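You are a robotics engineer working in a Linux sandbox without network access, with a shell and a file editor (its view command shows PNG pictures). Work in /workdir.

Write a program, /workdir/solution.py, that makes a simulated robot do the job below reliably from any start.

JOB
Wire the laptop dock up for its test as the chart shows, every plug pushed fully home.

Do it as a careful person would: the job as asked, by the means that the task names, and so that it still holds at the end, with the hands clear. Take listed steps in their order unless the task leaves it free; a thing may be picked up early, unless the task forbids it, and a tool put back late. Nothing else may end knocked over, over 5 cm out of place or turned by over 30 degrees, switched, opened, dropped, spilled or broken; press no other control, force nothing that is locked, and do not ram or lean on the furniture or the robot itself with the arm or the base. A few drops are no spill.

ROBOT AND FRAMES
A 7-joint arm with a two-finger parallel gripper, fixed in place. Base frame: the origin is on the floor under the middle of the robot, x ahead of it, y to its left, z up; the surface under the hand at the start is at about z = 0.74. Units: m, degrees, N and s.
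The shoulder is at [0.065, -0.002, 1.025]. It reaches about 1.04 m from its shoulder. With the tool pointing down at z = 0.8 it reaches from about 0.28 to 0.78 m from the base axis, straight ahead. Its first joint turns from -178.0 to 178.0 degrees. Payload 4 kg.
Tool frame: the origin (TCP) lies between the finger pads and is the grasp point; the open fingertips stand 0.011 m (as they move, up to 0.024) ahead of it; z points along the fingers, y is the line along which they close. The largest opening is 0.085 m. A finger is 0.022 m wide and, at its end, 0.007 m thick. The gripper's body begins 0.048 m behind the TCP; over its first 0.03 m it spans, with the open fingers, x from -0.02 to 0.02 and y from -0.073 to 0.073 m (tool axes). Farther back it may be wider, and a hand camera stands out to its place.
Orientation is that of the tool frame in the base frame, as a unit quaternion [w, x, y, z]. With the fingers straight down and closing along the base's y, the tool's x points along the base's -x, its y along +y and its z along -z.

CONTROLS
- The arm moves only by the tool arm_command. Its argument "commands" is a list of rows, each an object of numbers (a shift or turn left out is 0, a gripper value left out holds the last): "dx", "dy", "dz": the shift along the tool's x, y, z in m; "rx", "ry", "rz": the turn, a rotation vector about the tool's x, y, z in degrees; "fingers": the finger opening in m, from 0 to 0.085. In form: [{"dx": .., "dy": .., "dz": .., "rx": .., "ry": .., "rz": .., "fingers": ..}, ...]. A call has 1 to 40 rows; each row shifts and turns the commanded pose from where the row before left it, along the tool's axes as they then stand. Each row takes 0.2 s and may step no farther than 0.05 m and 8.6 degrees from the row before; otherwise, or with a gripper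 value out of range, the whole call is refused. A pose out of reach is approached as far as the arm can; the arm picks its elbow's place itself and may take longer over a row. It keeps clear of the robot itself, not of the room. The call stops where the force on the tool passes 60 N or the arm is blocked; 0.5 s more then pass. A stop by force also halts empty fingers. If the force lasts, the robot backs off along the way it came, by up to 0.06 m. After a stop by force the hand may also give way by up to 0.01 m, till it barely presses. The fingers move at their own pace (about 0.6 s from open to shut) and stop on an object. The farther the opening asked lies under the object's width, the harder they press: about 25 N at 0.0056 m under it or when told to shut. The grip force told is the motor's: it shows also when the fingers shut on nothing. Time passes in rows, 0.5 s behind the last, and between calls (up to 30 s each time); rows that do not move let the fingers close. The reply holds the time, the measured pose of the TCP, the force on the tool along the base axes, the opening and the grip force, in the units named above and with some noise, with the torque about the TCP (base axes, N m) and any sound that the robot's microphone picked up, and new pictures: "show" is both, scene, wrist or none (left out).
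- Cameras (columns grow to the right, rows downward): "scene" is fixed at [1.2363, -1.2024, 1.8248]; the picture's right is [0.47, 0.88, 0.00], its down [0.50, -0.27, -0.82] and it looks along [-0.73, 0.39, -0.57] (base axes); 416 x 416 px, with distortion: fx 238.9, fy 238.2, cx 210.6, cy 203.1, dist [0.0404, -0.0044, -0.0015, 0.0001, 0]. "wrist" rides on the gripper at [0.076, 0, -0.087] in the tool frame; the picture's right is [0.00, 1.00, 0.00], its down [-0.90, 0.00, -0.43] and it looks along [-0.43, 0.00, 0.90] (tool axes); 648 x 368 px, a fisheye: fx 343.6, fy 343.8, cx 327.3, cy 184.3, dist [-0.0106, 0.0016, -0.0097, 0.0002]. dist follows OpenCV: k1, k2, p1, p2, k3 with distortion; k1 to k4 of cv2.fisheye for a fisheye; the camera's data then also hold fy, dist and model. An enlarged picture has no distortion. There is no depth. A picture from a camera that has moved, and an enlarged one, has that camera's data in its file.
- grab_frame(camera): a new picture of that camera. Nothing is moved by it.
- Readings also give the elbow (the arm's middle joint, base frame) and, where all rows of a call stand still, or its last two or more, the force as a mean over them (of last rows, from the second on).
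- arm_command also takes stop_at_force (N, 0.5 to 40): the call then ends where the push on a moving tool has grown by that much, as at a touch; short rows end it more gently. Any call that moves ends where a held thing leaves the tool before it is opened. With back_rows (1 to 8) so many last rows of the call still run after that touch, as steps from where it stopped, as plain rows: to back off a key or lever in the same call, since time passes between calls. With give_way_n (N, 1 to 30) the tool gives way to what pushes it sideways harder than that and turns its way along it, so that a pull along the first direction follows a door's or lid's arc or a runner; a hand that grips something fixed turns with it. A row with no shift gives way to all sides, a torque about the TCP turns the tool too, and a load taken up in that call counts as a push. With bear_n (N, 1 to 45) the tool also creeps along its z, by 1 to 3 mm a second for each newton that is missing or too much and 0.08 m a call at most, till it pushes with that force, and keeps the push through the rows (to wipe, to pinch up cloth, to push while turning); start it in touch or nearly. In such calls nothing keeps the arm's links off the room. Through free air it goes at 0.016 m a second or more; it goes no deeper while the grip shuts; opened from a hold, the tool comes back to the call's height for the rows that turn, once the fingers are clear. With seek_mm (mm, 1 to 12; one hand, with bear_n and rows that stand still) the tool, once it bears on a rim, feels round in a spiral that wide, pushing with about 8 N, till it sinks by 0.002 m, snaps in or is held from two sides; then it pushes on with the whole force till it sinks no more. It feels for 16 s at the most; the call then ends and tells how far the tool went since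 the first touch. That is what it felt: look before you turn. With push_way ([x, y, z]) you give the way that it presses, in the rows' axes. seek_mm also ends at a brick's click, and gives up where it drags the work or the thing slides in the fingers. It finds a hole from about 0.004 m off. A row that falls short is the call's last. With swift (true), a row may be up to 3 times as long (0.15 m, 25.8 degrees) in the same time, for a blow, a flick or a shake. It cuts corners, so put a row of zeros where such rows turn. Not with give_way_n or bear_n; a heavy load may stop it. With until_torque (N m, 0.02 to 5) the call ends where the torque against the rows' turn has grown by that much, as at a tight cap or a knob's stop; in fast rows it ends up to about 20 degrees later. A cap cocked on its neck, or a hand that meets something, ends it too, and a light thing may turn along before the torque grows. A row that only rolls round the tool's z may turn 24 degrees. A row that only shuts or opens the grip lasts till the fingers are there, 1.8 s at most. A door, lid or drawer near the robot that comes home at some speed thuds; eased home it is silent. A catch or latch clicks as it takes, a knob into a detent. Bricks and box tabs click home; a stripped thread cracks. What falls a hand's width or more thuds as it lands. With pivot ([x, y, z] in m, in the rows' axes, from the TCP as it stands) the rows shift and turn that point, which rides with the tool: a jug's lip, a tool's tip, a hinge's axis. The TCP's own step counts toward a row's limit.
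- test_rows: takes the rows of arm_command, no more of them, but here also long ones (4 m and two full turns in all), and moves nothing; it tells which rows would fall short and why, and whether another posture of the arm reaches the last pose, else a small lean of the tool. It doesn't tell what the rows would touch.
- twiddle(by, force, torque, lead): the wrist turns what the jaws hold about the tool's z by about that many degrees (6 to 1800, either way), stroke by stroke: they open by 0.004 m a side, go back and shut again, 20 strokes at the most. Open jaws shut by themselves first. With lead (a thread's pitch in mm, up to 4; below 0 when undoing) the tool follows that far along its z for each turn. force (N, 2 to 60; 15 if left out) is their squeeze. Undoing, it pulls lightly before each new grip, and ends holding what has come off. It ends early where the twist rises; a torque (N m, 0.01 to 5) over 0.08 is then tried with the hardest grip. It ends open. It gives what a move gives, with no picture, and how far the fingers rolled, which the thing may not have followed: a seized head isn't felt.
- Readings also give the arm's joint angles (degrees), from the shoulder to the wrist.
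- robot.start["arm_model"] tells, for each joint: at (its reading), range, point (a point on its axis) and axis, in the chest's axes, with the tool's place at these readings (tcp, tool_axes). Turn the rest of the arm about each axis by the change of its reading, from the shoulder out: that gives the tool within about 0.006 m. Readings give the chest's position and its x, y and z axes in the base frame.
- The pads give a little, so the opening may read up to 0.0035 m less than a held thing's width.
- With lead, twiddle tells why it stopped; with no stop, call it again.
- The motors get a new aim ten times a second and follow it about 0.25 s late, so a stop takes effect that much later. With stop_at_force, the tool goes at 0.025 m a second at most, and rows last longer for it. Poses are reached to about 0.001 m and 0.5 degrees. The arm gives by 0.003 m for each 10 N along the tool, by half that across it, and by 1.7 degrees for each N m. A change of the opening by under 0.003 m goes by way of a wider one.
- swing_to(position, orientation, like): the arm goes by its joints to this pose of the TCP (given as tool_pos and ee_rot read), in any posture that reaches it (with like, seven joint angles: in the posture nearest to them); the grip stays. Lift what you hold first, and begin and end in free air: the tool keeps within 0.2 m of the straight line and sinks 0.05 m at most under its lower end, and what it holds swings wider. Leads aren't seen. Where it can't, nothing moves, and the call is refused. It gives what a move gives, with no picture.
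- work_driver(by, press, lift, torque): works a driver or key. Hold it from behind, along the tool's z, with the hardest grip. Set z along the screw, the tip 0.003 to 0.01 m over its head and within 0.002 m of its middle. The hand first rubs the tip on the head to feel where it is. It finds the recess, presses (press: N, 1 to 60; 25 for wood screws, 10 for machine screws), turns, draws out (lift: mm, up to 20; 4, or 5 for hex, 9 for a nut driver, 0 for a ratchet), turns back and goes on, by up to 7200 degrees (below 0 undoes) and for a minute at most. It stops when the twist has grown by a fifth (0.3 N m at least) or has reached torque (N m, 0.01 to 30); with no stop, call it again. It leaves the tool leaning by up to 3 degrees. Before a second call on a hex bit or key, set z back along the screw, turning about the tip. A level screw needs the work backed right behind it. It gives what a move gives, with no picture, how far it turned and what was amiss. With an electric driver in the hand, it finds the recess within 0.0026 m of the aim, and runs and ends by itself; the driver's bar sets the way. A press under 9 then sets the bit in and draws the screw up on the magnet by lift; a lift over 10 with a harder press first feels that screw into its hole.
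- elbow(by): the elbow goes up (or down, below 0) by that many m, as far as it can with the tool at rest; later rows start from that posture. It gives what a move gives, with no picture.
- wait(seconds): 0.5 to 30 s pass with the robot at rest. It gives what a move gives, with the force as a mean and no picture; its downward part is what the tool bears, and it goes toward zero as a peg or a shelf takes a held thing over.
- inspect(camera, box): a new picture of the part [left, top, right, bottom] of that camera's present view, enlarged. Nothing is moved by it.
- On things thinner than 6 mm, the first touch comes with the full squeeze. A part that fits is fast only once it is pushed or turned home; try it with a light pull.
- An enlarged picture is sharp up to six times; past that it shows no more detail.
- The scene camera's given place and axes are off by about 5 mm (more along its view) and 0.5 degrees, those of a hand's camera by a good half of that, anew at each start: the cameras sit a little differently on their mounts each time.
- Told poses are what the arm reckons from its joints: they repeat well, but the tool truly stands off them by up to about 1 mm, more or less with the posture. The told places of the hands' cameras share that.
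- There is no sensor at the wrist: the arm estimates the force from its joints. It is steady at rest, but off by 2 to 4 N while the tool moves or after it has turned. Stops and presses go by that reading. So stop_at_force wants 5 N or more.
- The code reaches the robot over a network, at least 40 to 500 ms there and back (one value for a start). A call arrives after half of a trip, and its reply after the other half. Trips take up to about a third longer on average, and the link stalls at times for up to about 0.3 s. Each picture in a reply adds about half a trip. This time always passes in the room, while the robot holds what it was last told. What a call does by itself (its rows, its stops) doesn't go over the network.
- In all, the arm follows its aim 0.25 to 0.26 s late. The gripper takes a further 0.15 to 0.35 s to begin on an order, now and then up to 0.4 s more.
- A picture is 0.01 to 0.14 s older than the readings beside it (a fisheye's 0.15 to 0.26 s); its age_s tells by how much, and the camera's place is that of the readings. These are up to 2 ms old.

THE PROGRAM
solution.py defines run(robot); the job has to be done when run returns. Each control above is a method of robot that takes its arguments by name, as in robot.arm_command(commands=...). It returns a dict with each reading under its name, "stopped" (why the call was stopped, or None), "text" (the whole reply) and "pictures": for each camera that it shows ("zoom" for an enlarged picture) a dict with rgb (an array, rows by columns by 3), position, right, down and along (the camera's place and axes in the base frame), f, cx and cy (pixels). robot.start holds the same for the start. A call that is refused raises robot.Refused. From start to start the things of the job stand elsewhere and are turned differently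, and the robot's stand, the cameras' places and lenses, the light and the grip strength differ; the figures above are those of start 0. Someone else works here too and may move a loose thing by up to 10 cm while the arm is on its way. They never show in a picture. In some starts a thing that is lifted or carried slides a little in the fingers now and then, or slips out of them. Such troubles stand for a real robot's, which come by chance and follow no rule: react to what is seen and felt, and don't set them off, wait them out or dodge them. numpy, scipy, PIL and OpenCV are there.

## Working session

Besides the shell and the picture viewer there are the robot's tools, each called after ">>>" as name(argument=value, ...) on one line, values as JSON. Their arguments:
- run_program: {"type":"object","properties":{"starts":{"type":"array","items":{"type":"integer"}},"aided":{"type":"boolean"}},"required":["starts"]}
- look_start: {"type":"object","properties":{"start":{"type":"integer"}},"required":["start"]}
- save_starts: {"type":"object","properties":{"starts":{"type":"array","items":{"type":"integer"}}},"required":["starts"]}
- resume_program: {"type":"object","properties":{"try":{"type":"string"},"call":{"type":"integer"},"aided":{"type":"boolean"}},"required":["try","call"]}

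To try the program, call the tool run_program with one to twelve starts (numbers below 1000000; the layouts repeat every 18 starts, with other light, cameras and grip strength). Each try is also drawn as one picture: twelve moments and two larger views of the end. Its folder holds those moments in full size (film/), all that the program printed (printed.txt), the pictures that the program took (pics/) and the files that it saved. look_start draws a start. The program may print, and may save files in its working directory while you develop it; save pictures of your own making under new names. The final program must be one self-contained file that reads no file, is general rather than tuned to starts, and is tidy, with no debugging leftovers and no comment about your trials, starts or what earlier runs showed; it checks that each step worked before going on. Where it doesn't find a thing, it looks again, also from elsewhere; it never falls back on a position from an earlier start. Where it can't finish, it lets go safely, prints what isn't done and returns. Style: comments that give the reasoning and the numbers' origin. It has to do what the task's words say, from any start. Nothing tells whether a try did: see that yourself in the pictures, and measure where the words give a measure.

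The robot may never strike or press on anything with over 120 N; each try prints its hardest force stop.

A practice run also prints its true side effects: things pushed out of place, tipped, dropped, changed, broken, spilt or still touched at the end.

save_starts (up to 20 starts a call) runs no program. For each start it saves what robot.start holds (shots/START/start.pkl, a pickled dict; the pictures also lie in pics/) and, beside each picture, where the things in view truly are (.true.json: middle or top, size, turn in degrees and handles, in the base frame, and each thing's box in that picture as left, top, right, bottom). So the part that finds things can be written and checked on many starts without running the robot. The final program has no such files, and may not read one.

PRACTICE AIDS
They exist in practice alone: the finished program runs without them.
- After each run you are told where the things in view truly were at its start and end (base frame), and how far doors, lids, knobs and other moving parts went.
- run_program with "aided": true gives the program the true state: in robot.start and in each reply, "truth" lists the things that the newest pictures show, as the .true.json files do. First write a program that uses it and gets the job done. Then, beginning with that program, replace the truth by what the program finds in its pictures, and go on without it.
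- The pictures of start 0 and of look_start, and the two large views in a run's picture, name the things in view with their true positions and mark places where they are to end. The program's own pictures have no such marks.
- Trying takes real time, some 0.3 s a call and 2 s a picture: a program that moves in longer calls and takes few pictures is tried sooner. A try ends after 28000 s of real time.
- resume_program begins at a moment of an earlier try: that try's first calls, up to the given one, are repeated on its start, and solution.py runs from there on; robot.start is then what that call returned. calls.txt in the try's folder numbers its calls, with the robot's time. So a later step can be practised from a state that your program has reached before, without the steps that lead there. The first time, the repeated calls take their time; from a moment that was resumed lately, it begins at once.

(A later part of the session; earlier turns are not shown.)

>>> run_program(starts=[297390,769171,64778,188637,137158,442187,556920,294463,645033,680639,259263,333299])

```text
start 297390: the program ran to its end; ended at 498 s after 245 calls; force stops 0; side effects: none; picture: runs/036_start297390/film.png
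truly, at the start (base frame, m): yellow network lead middle [0.327, 0.243, 0.743]; yellow network plug middle [0.303, 0.317, 0.746], turned -11.0 degrees; yellow network plug middle [0.377, 0.303, 0.746], turned -11.0 degrees; black video lead middle [0.219, 0.254, 0.742]; black video plug middle [0.24, 0.425, 0.745], turned -60.0 degrees; black video plug middle [0.378, 0.185, 0.745], turned -60.0 degrees; blue data lead middle [0.495, 0.093, 0.743]; blue data plug middle [0.51, 0.174, 0.745], turned -45.0 degrees; blue data plug middle [0.576, 0.108, 0.745], turned -45.0 degrees; red power lead middle [0.46, -0.044, 0.731]; red power plug middle [0.38, 0.118, 0.746], turned -29.0 degrees; red power plug middle [0.637, -0.024, 0.745], turned -29.0 degrees; blue banded hard disk middle [0.718, -0.19, 0.796], turned -45.0 degrees
truly, at the end (base frame, m): yellow network lead middle [0.368, 0.285, 0.775]; yellow network plug middle [0.39, 0.36, 0.782], turned -45.0 degrees; yellow network plug middle [0.443, 0.307, 0.782], turned -45.0 degrees; black video lead middle [0.303, 0.297, 0.756]; black video plug middle [0.276, 0.467, 0.781], turned -45.0 degrees; black video plug middle [0.472, 0.271, 0.782], turned -45.0 degrees; blue data lead middle [0.521, 0.125, 0.777]; blue data plug middle [0.537, 0.206, 0.782], turned -45.0 degrees; blue data plug middle [0.603, 0.14, 0.782], turned -45.0 degrees; red power lead middle [0.534, 0.063, 0.757]; red power plug middle [0.504, 0.238, 0.782], turned -45.0 degrees; red power plug middle [0.712, 0.031, 0.782], turned -45.0 degrees; wiring chart middle [0.701, 0.335, 0.915], turned -38.0 degrees
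All eight plugs are home.

start 769171: the program ran to its end; ended at 408 s after 216 calls; force stops 0; side effects: none; picture: runs/036_start769171/film.png
truly, at the start (base frame, m): yellow network lead middle [0.326, 0.402, 0.743]; yellow network plug middle [0.355, 0.474, 0.746], turned -50.0 degrees; yellow network plug middle [0.403, 0.417, 0.746], turned -50.0 degrees; black video lead middle [0.214, 0.403, 0.742]; black video plug middle [0.235, 0.574, 0.745], turned -60.0 degrees; black video plug middle [0.372, 0.333, 0.745], turned -60.0 degrees; blue data lead middle [0.501, 0.213, 0.743]; blue data plug middle [0.507, 0.295, 0.745], turned -39.0 degrees; blue data plug middle [0.58, 0.237, 0.745], turned -39.0 degrees; red power lead middle [0.488, 0.15, 0.742]; red power plug middle [0.448, 0.325, 0.745], turned -42.0 degrees; red power plug middle [0.667, 0.13, 0.745], turned -42.0 degrees; wiring chart middle [0.647, 0.557, 0.915], turned -46.0 degrees
truly, at the end (base frame, m): yellow network lead middle [0.368, 0.427, 0.776]; yellow network plug middle [0.39, 0.501, 0.782], turned -45.0 degrees; yellow network plug middle [0.443, 0.448, 0.782], turned -45.0 degrees; black video lead middle [0.303, 0.439, 0.758]; black video plug middle [0.276, 0.608, 0.782], turned -45.0 degrees; black video plug middle [0.472, 0.412, 0.782], turned -45.0 degrees; blue data lead middle [0.522, 0.266, 0.777]; blue data plug middle [0.537, 0.347, 0.782], turned -45.0 degrees; blue data plug middle [0.603, 0.281, 0.782], turned -45.0 degrees; red power lead middle [0.535, 0.203, 0.757]; red power plug middle [0.504, 0.38, 0.782], turned -45.0 degrees; red power plug middle [0.712, 0.173, 0.782], turned -45.0 degrees; wiring chart middle [0.647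, 0.557, 0.915], turned -46.0 degrees
All eight plugs are home.

start 64778: the program ran to its end; ended at 436 s after 218 calls; force stops 0; side effects: none; picture: runs/036_start64778/film.png
truly, at the start (base frame, m): yellow network lead middle [0.349, 0.463, 0.743]; yellow network plug middle [0.358, 0.54, 0.746], turned -35.0 degrees; yellow network plug middle [0.419, 0.497, 0.746], turned -35.0 degrees; black video lead middle [0.29, 0.438, 0.742]; black video plug middle [0.266, 0.609, 0.745], turned -45.0 degrees; black video plug middle [0.461, 0.412, 0.745], turned -45.0 degrees; blue data lead middle [0.523, 0.278, 0.743]; blue data plug middle [0.532, 0.36, 0.745], turned -40.0 degrees; blue data plug middle [0.603, 0.3, 0.745], turned -40.0 degrees; red power lead middle [0.497, 0.209, 0.742]; red power plug middle [0.508, 0.389, 0.745], turned -58.0 degrees; red power plug middle [0.663, 0.14, 0.745], turned -58.0 degrees
truly, at the end (base frame, m): yellow network lead middle [0.403, 0.462, 0.776]; yellow network plug middle [0.425, 0.537, 0.782], turned -45.0 degrees; yellow network plug middle [0.478, 0.484, 0.782], turned -45.0 degrees; black video lead middle [0.337, 0.474, 0.757]; black video plug middle [0.311, 0.644, 0.782], turned -45.0 degrees; black video plug middle [0.507, 0.448, 0.782], turned -45.0 degrees; blue data lead middle [0.557, 0.301, 0.778]; blue data plug middle [0.572, 0.382, 0.782], turned -45.0 degrees; blue data plug middle [0.638, 0.317, 0.782], turned -45.0 degrees; red power lead middle [0.57, 0.239, 0.757]; red power plug middle [0.54, 0.415, 0.782], turned -45.0 degrees; red power plug middle [0.747, 0.208, 0.782], turned -45.0 degrees; wiring chart middle [0.661, 0.57, 0.915], turned -40.0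 degrees
All eight plugs are home.

start 188637: the program ran to its end; ended at 470 s after 231 calls; force stops 0; side effects: none; picture: runs/036_start188637/film.png
truly, at the start (base frame, m): yellow network lead middle [0.364, 0.365, 0.743]; yellow network plug middle [0.343, 0.44, 0.746], turned -13.0 degrees; yellow network plug middle [0.416, 0.423, 0.746], turned -13.0 degrees; black video lead middle [0.307, 0.364, 0.742]; black video plug middle [0.29, 0.536, 0.745], turned -48.0 degrees; black video plug middle [0.477, 0.331, 0.745], turned -48.0 degrees; blue data lead middle [0.515, 0.217, 0.743]; blue data plug middle [0.547, 0.293, 0.745], turned -57.0 degrees; blue data plug middle [0.597, 0.215, 0.745], turned -57.0 degrees; red power lead middle [0.497, 0.087, 0.735]; red power plug middle [0.469, 0.264, 0.745], turned -46.0 degrees; red power plug middle [0.674, 0.054, 0.745], turned -46.0 degrees; blue banded hard disk middle [0.753, -0.084, 0.796], turned -45.0 degrees; grooved wall middle [0.689, -0.251, 0.771], turned -45.0 degrees; red banded hard disk middle [0.783, -0.114, 0.796], turned -45.0 degrees; grooved wall middle [0.733, -0.207, 0.771], turned -45.0 degrees
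truly, at the end (base frame, m): yellow network lead middle [0.403, 0.391, 0.776]; yellow network plug middle [0.425, 0.466, 0.782], turned -45.0 degrees; yellow network plug middle [0.478, 0.413, 0.782], turned -45.0 degrees; black video lead middle [0.338, 0.403, 0.756]; black video plug middle [0.311, 0.573, 0.782], turned -45.0 degrees; black video plug middle [0.507, 0.377, 0.782], turned -45.0 degrees; blue data lead middle [0.557, 0.231, 0.777]; blue data plug middle [0.572, 0.312, 0.782], turned -45.0 degrees; blue data plug middle [0.638, 0.246, 0.782], turned -45.0 degrees; red power lead middle [0.57, 0.169, 0.757]; red power plug middle [0.54, 0.345, 0.782], turned -45.0 degrees; red power plug middle [0.747, 0.137, 0.782], turned -45.0 degrees; wiring chart middle [0.68, 0.51, 0.915], turned -52.0 degrees
All eight plugs are home.

start 137158: the program ran to its end; ended at 518 s after 220 calls; force stops 0; side effects: none; picture: runs/036_start137158/film.png
truly, at the start (base frame, m): yellow network lead middle [0.301, 0.356, 0.743]; yellow network plug middle [0.287, 0.432, 0.746], turned -18.0 degrees; yellow network plug middle [0.358, 0.408, 0.746], turned -18.0 degrees; black video lead middle [0.237, 0.364, 0.742]; black video plug middle [0.196, 0.532, 0.745], turned -40.0 degrees; black video plug middle [0.409, 0.354, 0.745], turned -40.0 degrees; blue data plug middle [0.409, 0.213, 0.745], turned -17.0 degrees; blue data plug middle [0.498, 0.187, 0.745], turned -17.0 degrees; red power lead middle [0.385, 0.138, 0.736]; red power plug middle [0.35, 0.317, 0.746], turned -42.0 degrees; blue port board middle [-0.025, 0.657, 0.758], turned -45.0 degrees; charging board middle [0.035, 0.716, 0.76], turned -45.0 degrees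; pink parts rest middle [-0.033, 0.716, 0.747], turned -45.0 degrees
truly, at the end (base frame, m): yellow network lead middle [0.332, 0.392, 0.776]; yellow network plug middle [0.354, 0.466, 0.782], turned -45.0 degrees; yellow network plug middle [0.407, 0.413, 0.782], turned -45.0 degrees; black video lead middle [0.266, 0.404, 0.756]; black video plug middle [0.24, 0.573, 0.782], turned -45.0 degrees; black video plug middle [0.436, 0.377, 0.782], turned -45.0 degrees; blue data lead middle [0.486, 0.231, 0.778]; blue data plug middle [0.502, 0.312, 0.782], turned -45.0 degrees; blue data plug middle [0.567, 0.246, 0.782], turned -45.0 degrees; red power lead middle [0.499, 0.169, 0.757]; red power plug middle [0.469, 0.345, 0.782], turned -45.0 degrees; red power plug middle [0.676, 0.137, 0.782], turned -45.0 degrees; wiring chart middle [0.668, 0.467, 0.915], turned -44.0 degrees
All eight plugs are home.

start 442187: the program ran to its end; ended at 538 s after 241 calls; force stops 0; side effects: none; picture: runs/036_start442187/film.png
truly, at the start (base frame, m): yellow network lead middle [0.298, 0.279, 0.743]; yellow network plug middle [0.34, 0.345, 0.746], turned -61.0 degrees; yellow network plug middle [0.376, 0.279, 0.746], turned -61.0 degrees; black video lead middle [0.178, 0.245, 0.734]; black video plug middle [0.167, 0.416, 0.745], turned -50.0 degrees; black video plug middle [0.345, 0.204, 0.745], turned -49.0 degrees; blue data lead middle [0.432, 0.098, 0.743]; blue data plug middle [0.455, 0.177, 0.745], turned -50.0 degrees; blue data plug middle [0.515, 0.105, 0.745], turned -50.0 degrees; red power lead middle [0.454, 0.055, 0.742]; red power plug middle [0.44, 0.234, 0.745], turned -50.0 degrees; red power plug middle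 [0.628, 0.009, 0.745], turned -50.0 degrees; wiring chart middle [0.667, 0.408, 0.915], turned -47.0 degrees
truly, at the end (base frame, m): yellow network lead middle [0.332, 0.321, 0.776]; yellow network plug middle [0.354, 0.395, 0.782], turned -45.0 degrees; yellow network plug middle [0.407, 0.342, 0.782], turned -45.0 degrees; black video lead middle [0.267, 0.332, 0.756]; black video plug middle [0.24, 0.502, 0.782], turned -45.0 degrees; black video plug middle [0.436, 0.306, 0.782], turned -45.0 degrees; blue data lead middle [0.486, 0.16, 0.777]; blue data plug middle [0.502, 0.241, 0.782], turned -45.0 degrees; blue data plug middle [0.567, 0.175, 0.782], turned -45.0 degrees; red power lead middle [0.5, 0.097, 0.757]; red power plug middle [0.469, 0.274, 0.782], turned -45.0 degrees; red power plug middle [0.676, 0.067, 0.782], turned -45.0 degrees; wiring chart middle [0.667, 0.408, 0.915], turned -47.0 degrees
All eight plugs are home.

start 556920: the program ran to its end; ended at 672 s after 297 calls; force stops 0; side effects: none; picture: runs/036_start556920/film.png
truly, at the start (base frame, m): yellow network lead middle [0.117, 0.416, 0.743]; yellow network plug middle [0.079, 0.484, 0.746], turned 0.0 degrees; yellow network plug middle [0.154, 0.485, 0.746], turned 1.0 degrees; black video lead middle [0.056, 0.356, 0.736]; black video plug middle [-0.059, 0.484, 0.745], turned -11.0 degrees; black video plug middle [0.214, 0.43, 0.746], turned -12.0 degrees; blue data lead middle [0.419, 0.469, 0.743]; blue data plug middle [0.348, 0.511, 0.745], turned 25.0 degrees; blue data plug middle [0.433, 0.55, 0.745], turned 25.0 degrees; red power lead middle [0.308, 0.382, 0.742]; red power plug middle [0.218, 0.539, 0.745], turned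 -25.0 degrees; red power plug middle [0.485, 0.417, 0.745], turned -25.0 degrees
truly, at the end (base frame, m): yellow network lead middle [0.109, 0.512, 0.776]; yellow network plug middle [0.071, 0.58, 0.782], turned 0.0 degrees; yellow network plug middle [0.146, 0.58, 0.782], turned 0.0 degrees; black video lead middle [0.054, 0.474, 0.757]; black video plug middle [-0.085, 0.575, 0.782], turned 0.0 degrees; black video plug middle [0.192, 0.575, 0.783], turned 0.0 degrees; blue data lead middle [0.331, 0.507, 0.777]; blue data plug middle [0.284, 0.575, 0.782], turned 0.0 degrees; blue data plug middle [0.377, 0.575, 0.782], turned 0.0 degrees; red power lead middle [0.383, 0.472, 0.757]; red power plug middle [0.238, 0.575, 0.782], turned 0.0 degrees; red power plug middle [0.531, 0.575, 0.782], turned 0.0 degrees; wiring chart middle [0.177, 0.779, 0.915], turned 2.0 degrees
All eight plugs are home.

start 294463: the program ran to its end; ended at 460 s after 215 calls; force stops 0; side effects: none; picture: runs/036_start294463/film.png
truly, at the start (base frame, m): yellow network lead middle [0.187, 0.4, 0.743]; yellow network plug middle [0.242, 0.455, 0.746], turned -74.0 degrees; yellow network plug middle [0.263, 0.383, 0.746], turned -74.0 degrees; black video lead middle [0.159, 0.366, 0.742]; black video plug middle [0.142, 0.538, 0.745], turned -47.0 degrees; black video plug middle [0.329, 0.334, 0.745], turned -47.0 degrees; blue data lead middle [0.403, 0.17, 0.743]; blue data plug middle [0.424, 0.25, 0.745], turned -49.0 degrees; red power lead middle [0.336, 0.129, 0.742]; red power plug middle [0.373, 0.305, 0.745], turned -66.0 degrees; red power plug middle [0.491, 0.037, 0.745], turned -66.0 degrees; blue port board middle [-0.095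, 0.657, 0.758], turned -45.0 degrees; charging board middle [-0.036, 0.716, 0.76], turned -45.0 degrees
truly, at the end (base frame, m): yellow network lead middle [0.262, 0.392, 0.776]; yellow network plug middle [0.283, 0.466, 0.782], turned -45.0 degrees; yellow network plug middle [0.336, 0.413, 0.782], turned -45.0 degrees; black video lead middle [0.195, 0.404, 0.756]; black video plug middle [0.169, 0.573, 0.782], turned -45.0 degrees; black video plug middle [0.365, 0.377, 0.782], turned -45.0 degrees; blue data lead middle [0.415, 0.231, 0.777]; blue data plug middle [0.431, 0.312, 0.782], turned -45.0 degrees; blue data plug middle [0.497, 0.246, 0.782], turned -45.0 degrees; red power lead middle [0.429, 0.168, 0.757]; red power plug middle [0.398, 0.345, 0.782], turned -45.0 degrees; red power plug middle [0.605, 0.137, 0.782], turned -45.0 degrees; wiring chart middle [0.559, 0.489, 0.915], turned -46.0 degrees
All eight plugs are home.

start 645033: the program ran to its end; ended at 509 s after 234 calls; force stops 0; side effects: none; picture: runs/036_start645033/film.png
truly, at the start (base frame, m): yellow network lead middle [0.329, 0.3, 0.747]; yellow network plug middle [0.326, 0.382, 0.746], turned -27.0 degrees; yellow network plug middle [0.407, 0.33, 0.749], turned -43.0 degrees; black video lead middle [0.28, 0.303, 0.742]; black video plug middle [0.224, 0.468, 0.745], turned -32.0 degrees; black video plug middle [0.453, 0.316, 0.745], turned -36.0 degrees; blue data lead middle [0.459, 0.119, 0.746]; blue data plug middle [0.465, 0.201, 0.745], turned -38.0 degrees; blue data plug middle [0.537, 0.146, 0.745], turned -37.0 degrees; red power lead middle [0.51, 0.095, 0.742]; red power plug middle [0.484, 0.274, 0.745], turned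 -46.0 degrees; wiring chart middle [0.689, 0.464, 0.915], turned -45.0 degrees
truly, at the end (base frame, m): yellow network lead middle [0.368, 0.356, 0.78]; yellow network plug middle [0.39, 0.431, 0.782], turned -45.0 degrees; yellow network plug middle [0.443, 0.378, 0.782], turned -45.0 degrees; black video lead middle [0.303, 0.367, 0.757]; black video plug middle [0.276, 0.538, 0.782], turned -45.0 degrees; black video plug middle [0.472, 0.341, 0.782], turned -45.0 degrees; blue data lead middle [0.522, 0.195, 0.778]; blue data plug middle [0.537, 0.276, 0.782], turned -45.0 degrees; blue data plug middle [0.603, 0.211, 0.782], turned -45.0 degrees; red power lead middle [0.535, 0.133, 0.757]; red power plug middle [0.504, 0.309, 0.782], turned -45.0 degrees; red power plug middle [0.712, 0.102, 0.782], turned -45.0 degrees; wiring chart middle [0.689, 0.464, 0.915], turned -45.0 degrees
All eight plugs are home.

start 680639: the program ran to its end; ended at 662 s after 284 calls; force stops 0; side effects: none; picture: runs/036_start680639/film.png
truly, at the start (base frame, m): yellow network lead middle [0.124, 0.473, 0.743]; yellow network plug middle [0.087, 0.541, 0.746], turned -1.0 degrees; yellow network plug middle [0.162, 0.541, 0.746], turned -1.0 degrees; black video lead middle [0.032, 0.378, 0.742]; black video plug middle [0.193, 0.441, 0.745], turned -15.0 degrees; blue data lead middle [0.291, 0.38, 0.746]; blue data plug middle [0.257, 0.456, 0.746], turned -10.0 degrees; blue data plug middle [0.349, 0.439, 0.746], turned -9.0 degrees; red power lead middle [0.369, 0.407, 0.742]; red power plug middle [0.238, 0.531, 0.745], turned -8.0 degrees; red power plug middle [0.528, 0.491, 0.745], turned -8.0 degrees; blue banded hard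 disk middle [0.692, 0.423, 0.796], turned 0.0 degrees
truly, at the end (base frame, m): yellow network lead middle [0.108, 0.512, 0.776]; yellow network plug middle [0.071, 0.58, 0.782], turned 0.0 degrees; yellow network plug middle [0.146, 0.58, 0.782], turned 0.0 degrees; black video lead middle [0.053, 0.474, 0.756]; black video plug middle [-0.085, 0.575, 0.781], turned 0.0 degrees; black video plug middle [0.192, 0.575, 0.782], turned 0.0 degrees; blue data lead middle [0.331, 0.507, 0.776]; blue data plug middle [0.284, 0.575, 0.782], turned 0.0 degrees; blue data plug middle [0.377, 0.575, 0.782], turned 0.0 degrees; red power lead middle [0.385, 0.472, 0.757]; red power plug middle [0.238, 0.575, 0.782], turned 0.0 degrees; red power plug middle [0.531, 0.575, 0.782], turned 0.0 degrees; wiring chart middle [0.173, 0.783, 0.915], turned -6.0 degrees
All eight plugs are home.

start 259263: the program ran to its end; ended at 503 s after 239 calls; force stops 0; side effects: none; picture: runs/036_start259263/film.png
truly, at the start (base frame, m): yellow network lead middle [0.345, 0.272, 0.744]; yellow network plug middle [0.358, 0.344, 0.747], turned -42.0 degrees; yellow network plug middle [0.421, 0.305, 0.746], turned -42.0 degrees; black video lead middle [0.306, 0.295, 0.744]; black video plug middle [0.278, 0.465, 0.745], turned -44.0 degrees; black video plug middle [0.475, 0.27, 0.745], turned -44.0 degrees; blue data lead middle [0.5, 0.125, 0.743]; blue data plug middle [0.541, 0.197, 0.745], turned -64.0 degrees; blue data plug middle [0.582, 0.113, 0.745], turned -64.0 degrees; red power lead middle [0.514, 0.028, 0.742]; red power plug middle [0.457, 0.199, 0.745], turned -36.0 degrees; blue banded hard disk middle [0.753, -0.155, 0.796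], turned -45.0 degrees; grooved wall middle [0.689, -0.322, 0.771], turned -45.0 degrees; red banded hard disk middle [0.783, -0.185, 0.796], turned -45.0 degrees; grooved wall middle [0.733, -0.278, 0.771], turned -45.0 degrees; yellow banded hard disk middle [0.812, -0.214, 0.796], turned -45.0 degrees
truly, at the end (base frame, m): yellow network lead middle [0.403, 0.322, 0.772]; yellow network plug middle [0.425, 0.395, 0.782], turned -45.0 degrees; yellow network plug middle [0.478, 0.342, 0.782], turned -45.0 degrees; black video lead middle [0.349, 0.34, 0.766]; black video plug middle [0.311, 0.502, 0.782], turned -45.0 degrees; black video plug middle [0.507, 0.306, 0.782], turned -45.0 degrees; blue data lead middle [0.557, 0.16, 0.776]; blue data plug middle [0.572, 0.241, 0.782], turned -45.0 degrees; blue data plug middle [0.638, 0.175, 0.782], turned -45.0 degrees; red power lead middle [0.57, 0.098, 0.757]; red power plug middle [0.54, 0.274, 0.782], turned -45.0 degrees; red power plug middle [0.747, 0.067, 0.782], turned -45.0 degrees; wiring chart middle [0.711, 0.405, 0.915], turned -51.0 degrees
All eight plugs are home.

start 333299: the program ran to its end; ended at 471 s after 239 calls; force stops 0; side effects: none; picture: runs/036_start333299/film.png
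truly, at the start (base frame, m): yellow network lead middle [0.263, 0.251, 0.745]; yellow network plug middle [0.292, 0.323, 0.746], turned -51.0 degrees; yellow network plug middle [0.34, 0.265, 0.747], turned -52.0 degrees; black video lead middle [0.237, 0.311, 0.743]; black video plug middle [0.209, 0.482, 0.745], turned -44.0 degrees; black video plug middle [0.408, 0.289, 0.745], turned -44.0 degrees; blue data lead middle [0.431, 0.074, 0.743]; blue data plug middle [0.416, 0.154, 0.745], turned -25.0 degrees; blue data plug middle [0.5, 0.119, 0.745], turned -23.0 degrees; red power lead middle [0.442, 0.046, 0.742]; red power plug middle [0.44, 0.226, 0.745], turned -50.0 degrees; red power plug middle [0.613, -0.009, 0.745], turned -54.0 degrees; wiring chart middle [0.643, 0.417, 0.915], turned -43.0 degrees
truly, at the end (base frame, m): yellow network lead middle [0.333, 0.321, 0.774]; yellow network plug middle [0.354, 0.395, 0.782], turned -45.0 degrees; yellow network plug middle [0.407, 0.342, 0.782], turned -45.0 degrees; black video lead middle [0.273, 0.347, 0.768]; black video plug middle [0.24, 0.502, 0.782], turned -45.0 degrees; black video plug middle [0.436, 0.306, 0.782], turned -45.0 degrees; blue data lead middle [0.486, 0.16, 0.777]; blue data plug middle [0.501, 0.241, 0.782], turned -45.0 degrees; blue data plug middle [0.567, 0.175, 0.782], turned -45.0 degrees; red power lead middle [0.5, 0.097, 0.757]; red power plug middle [0.469, 0.274, 0.782], turned -45.0 degrees; red power plug middle [0.676, 0.067, 0.782], turned -45.0 degrees; wiring chart middle [0.643, 0.417, 0.915], turned -43.0 degrees
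All eight plugs are home.
```

```bash
cd /workdir && md5sum solution.py runs/035_start738396/solution.py runs/036_start333299/solution.py; cat runs/03[56]_*/printed.txt | sort | uniq -c; grep -n "dbg\|truth\|pickle\|open(\|imwrite" solution.py; grep -n "^import\|^from" solution.py; cut -d' ' -f4- runs/03[56]_*/calls.txt | sort | uniq -c | sort -rn | head
```

```text
d890dc4719dbe20aed25ece8dd39c597  solution.py
d890dc4719dbe20aed25ece8dd39c597  runs/035_start738396/solution.py
d890dc4719dbe20aed25ece8dd39c597  runs/036_start333299/solution.py
     24 All eight plugs are home.
13:from collections import Counter, namedtuple
14:from contextlib import suppress
15:from functools import lru_cache
16:from itertools import chain, product
18:import cv2
19:import numpy as np
20:from numpy.lib.stride_tricks import sliding_window_view
21:from scipy import ndimage
22:from scipy.optimize import least_squares
23:from scipy.spatial.transform import Rotation
   3658 arm_command
    940 inspect
    711 swing_to
    387 grab_frame
```

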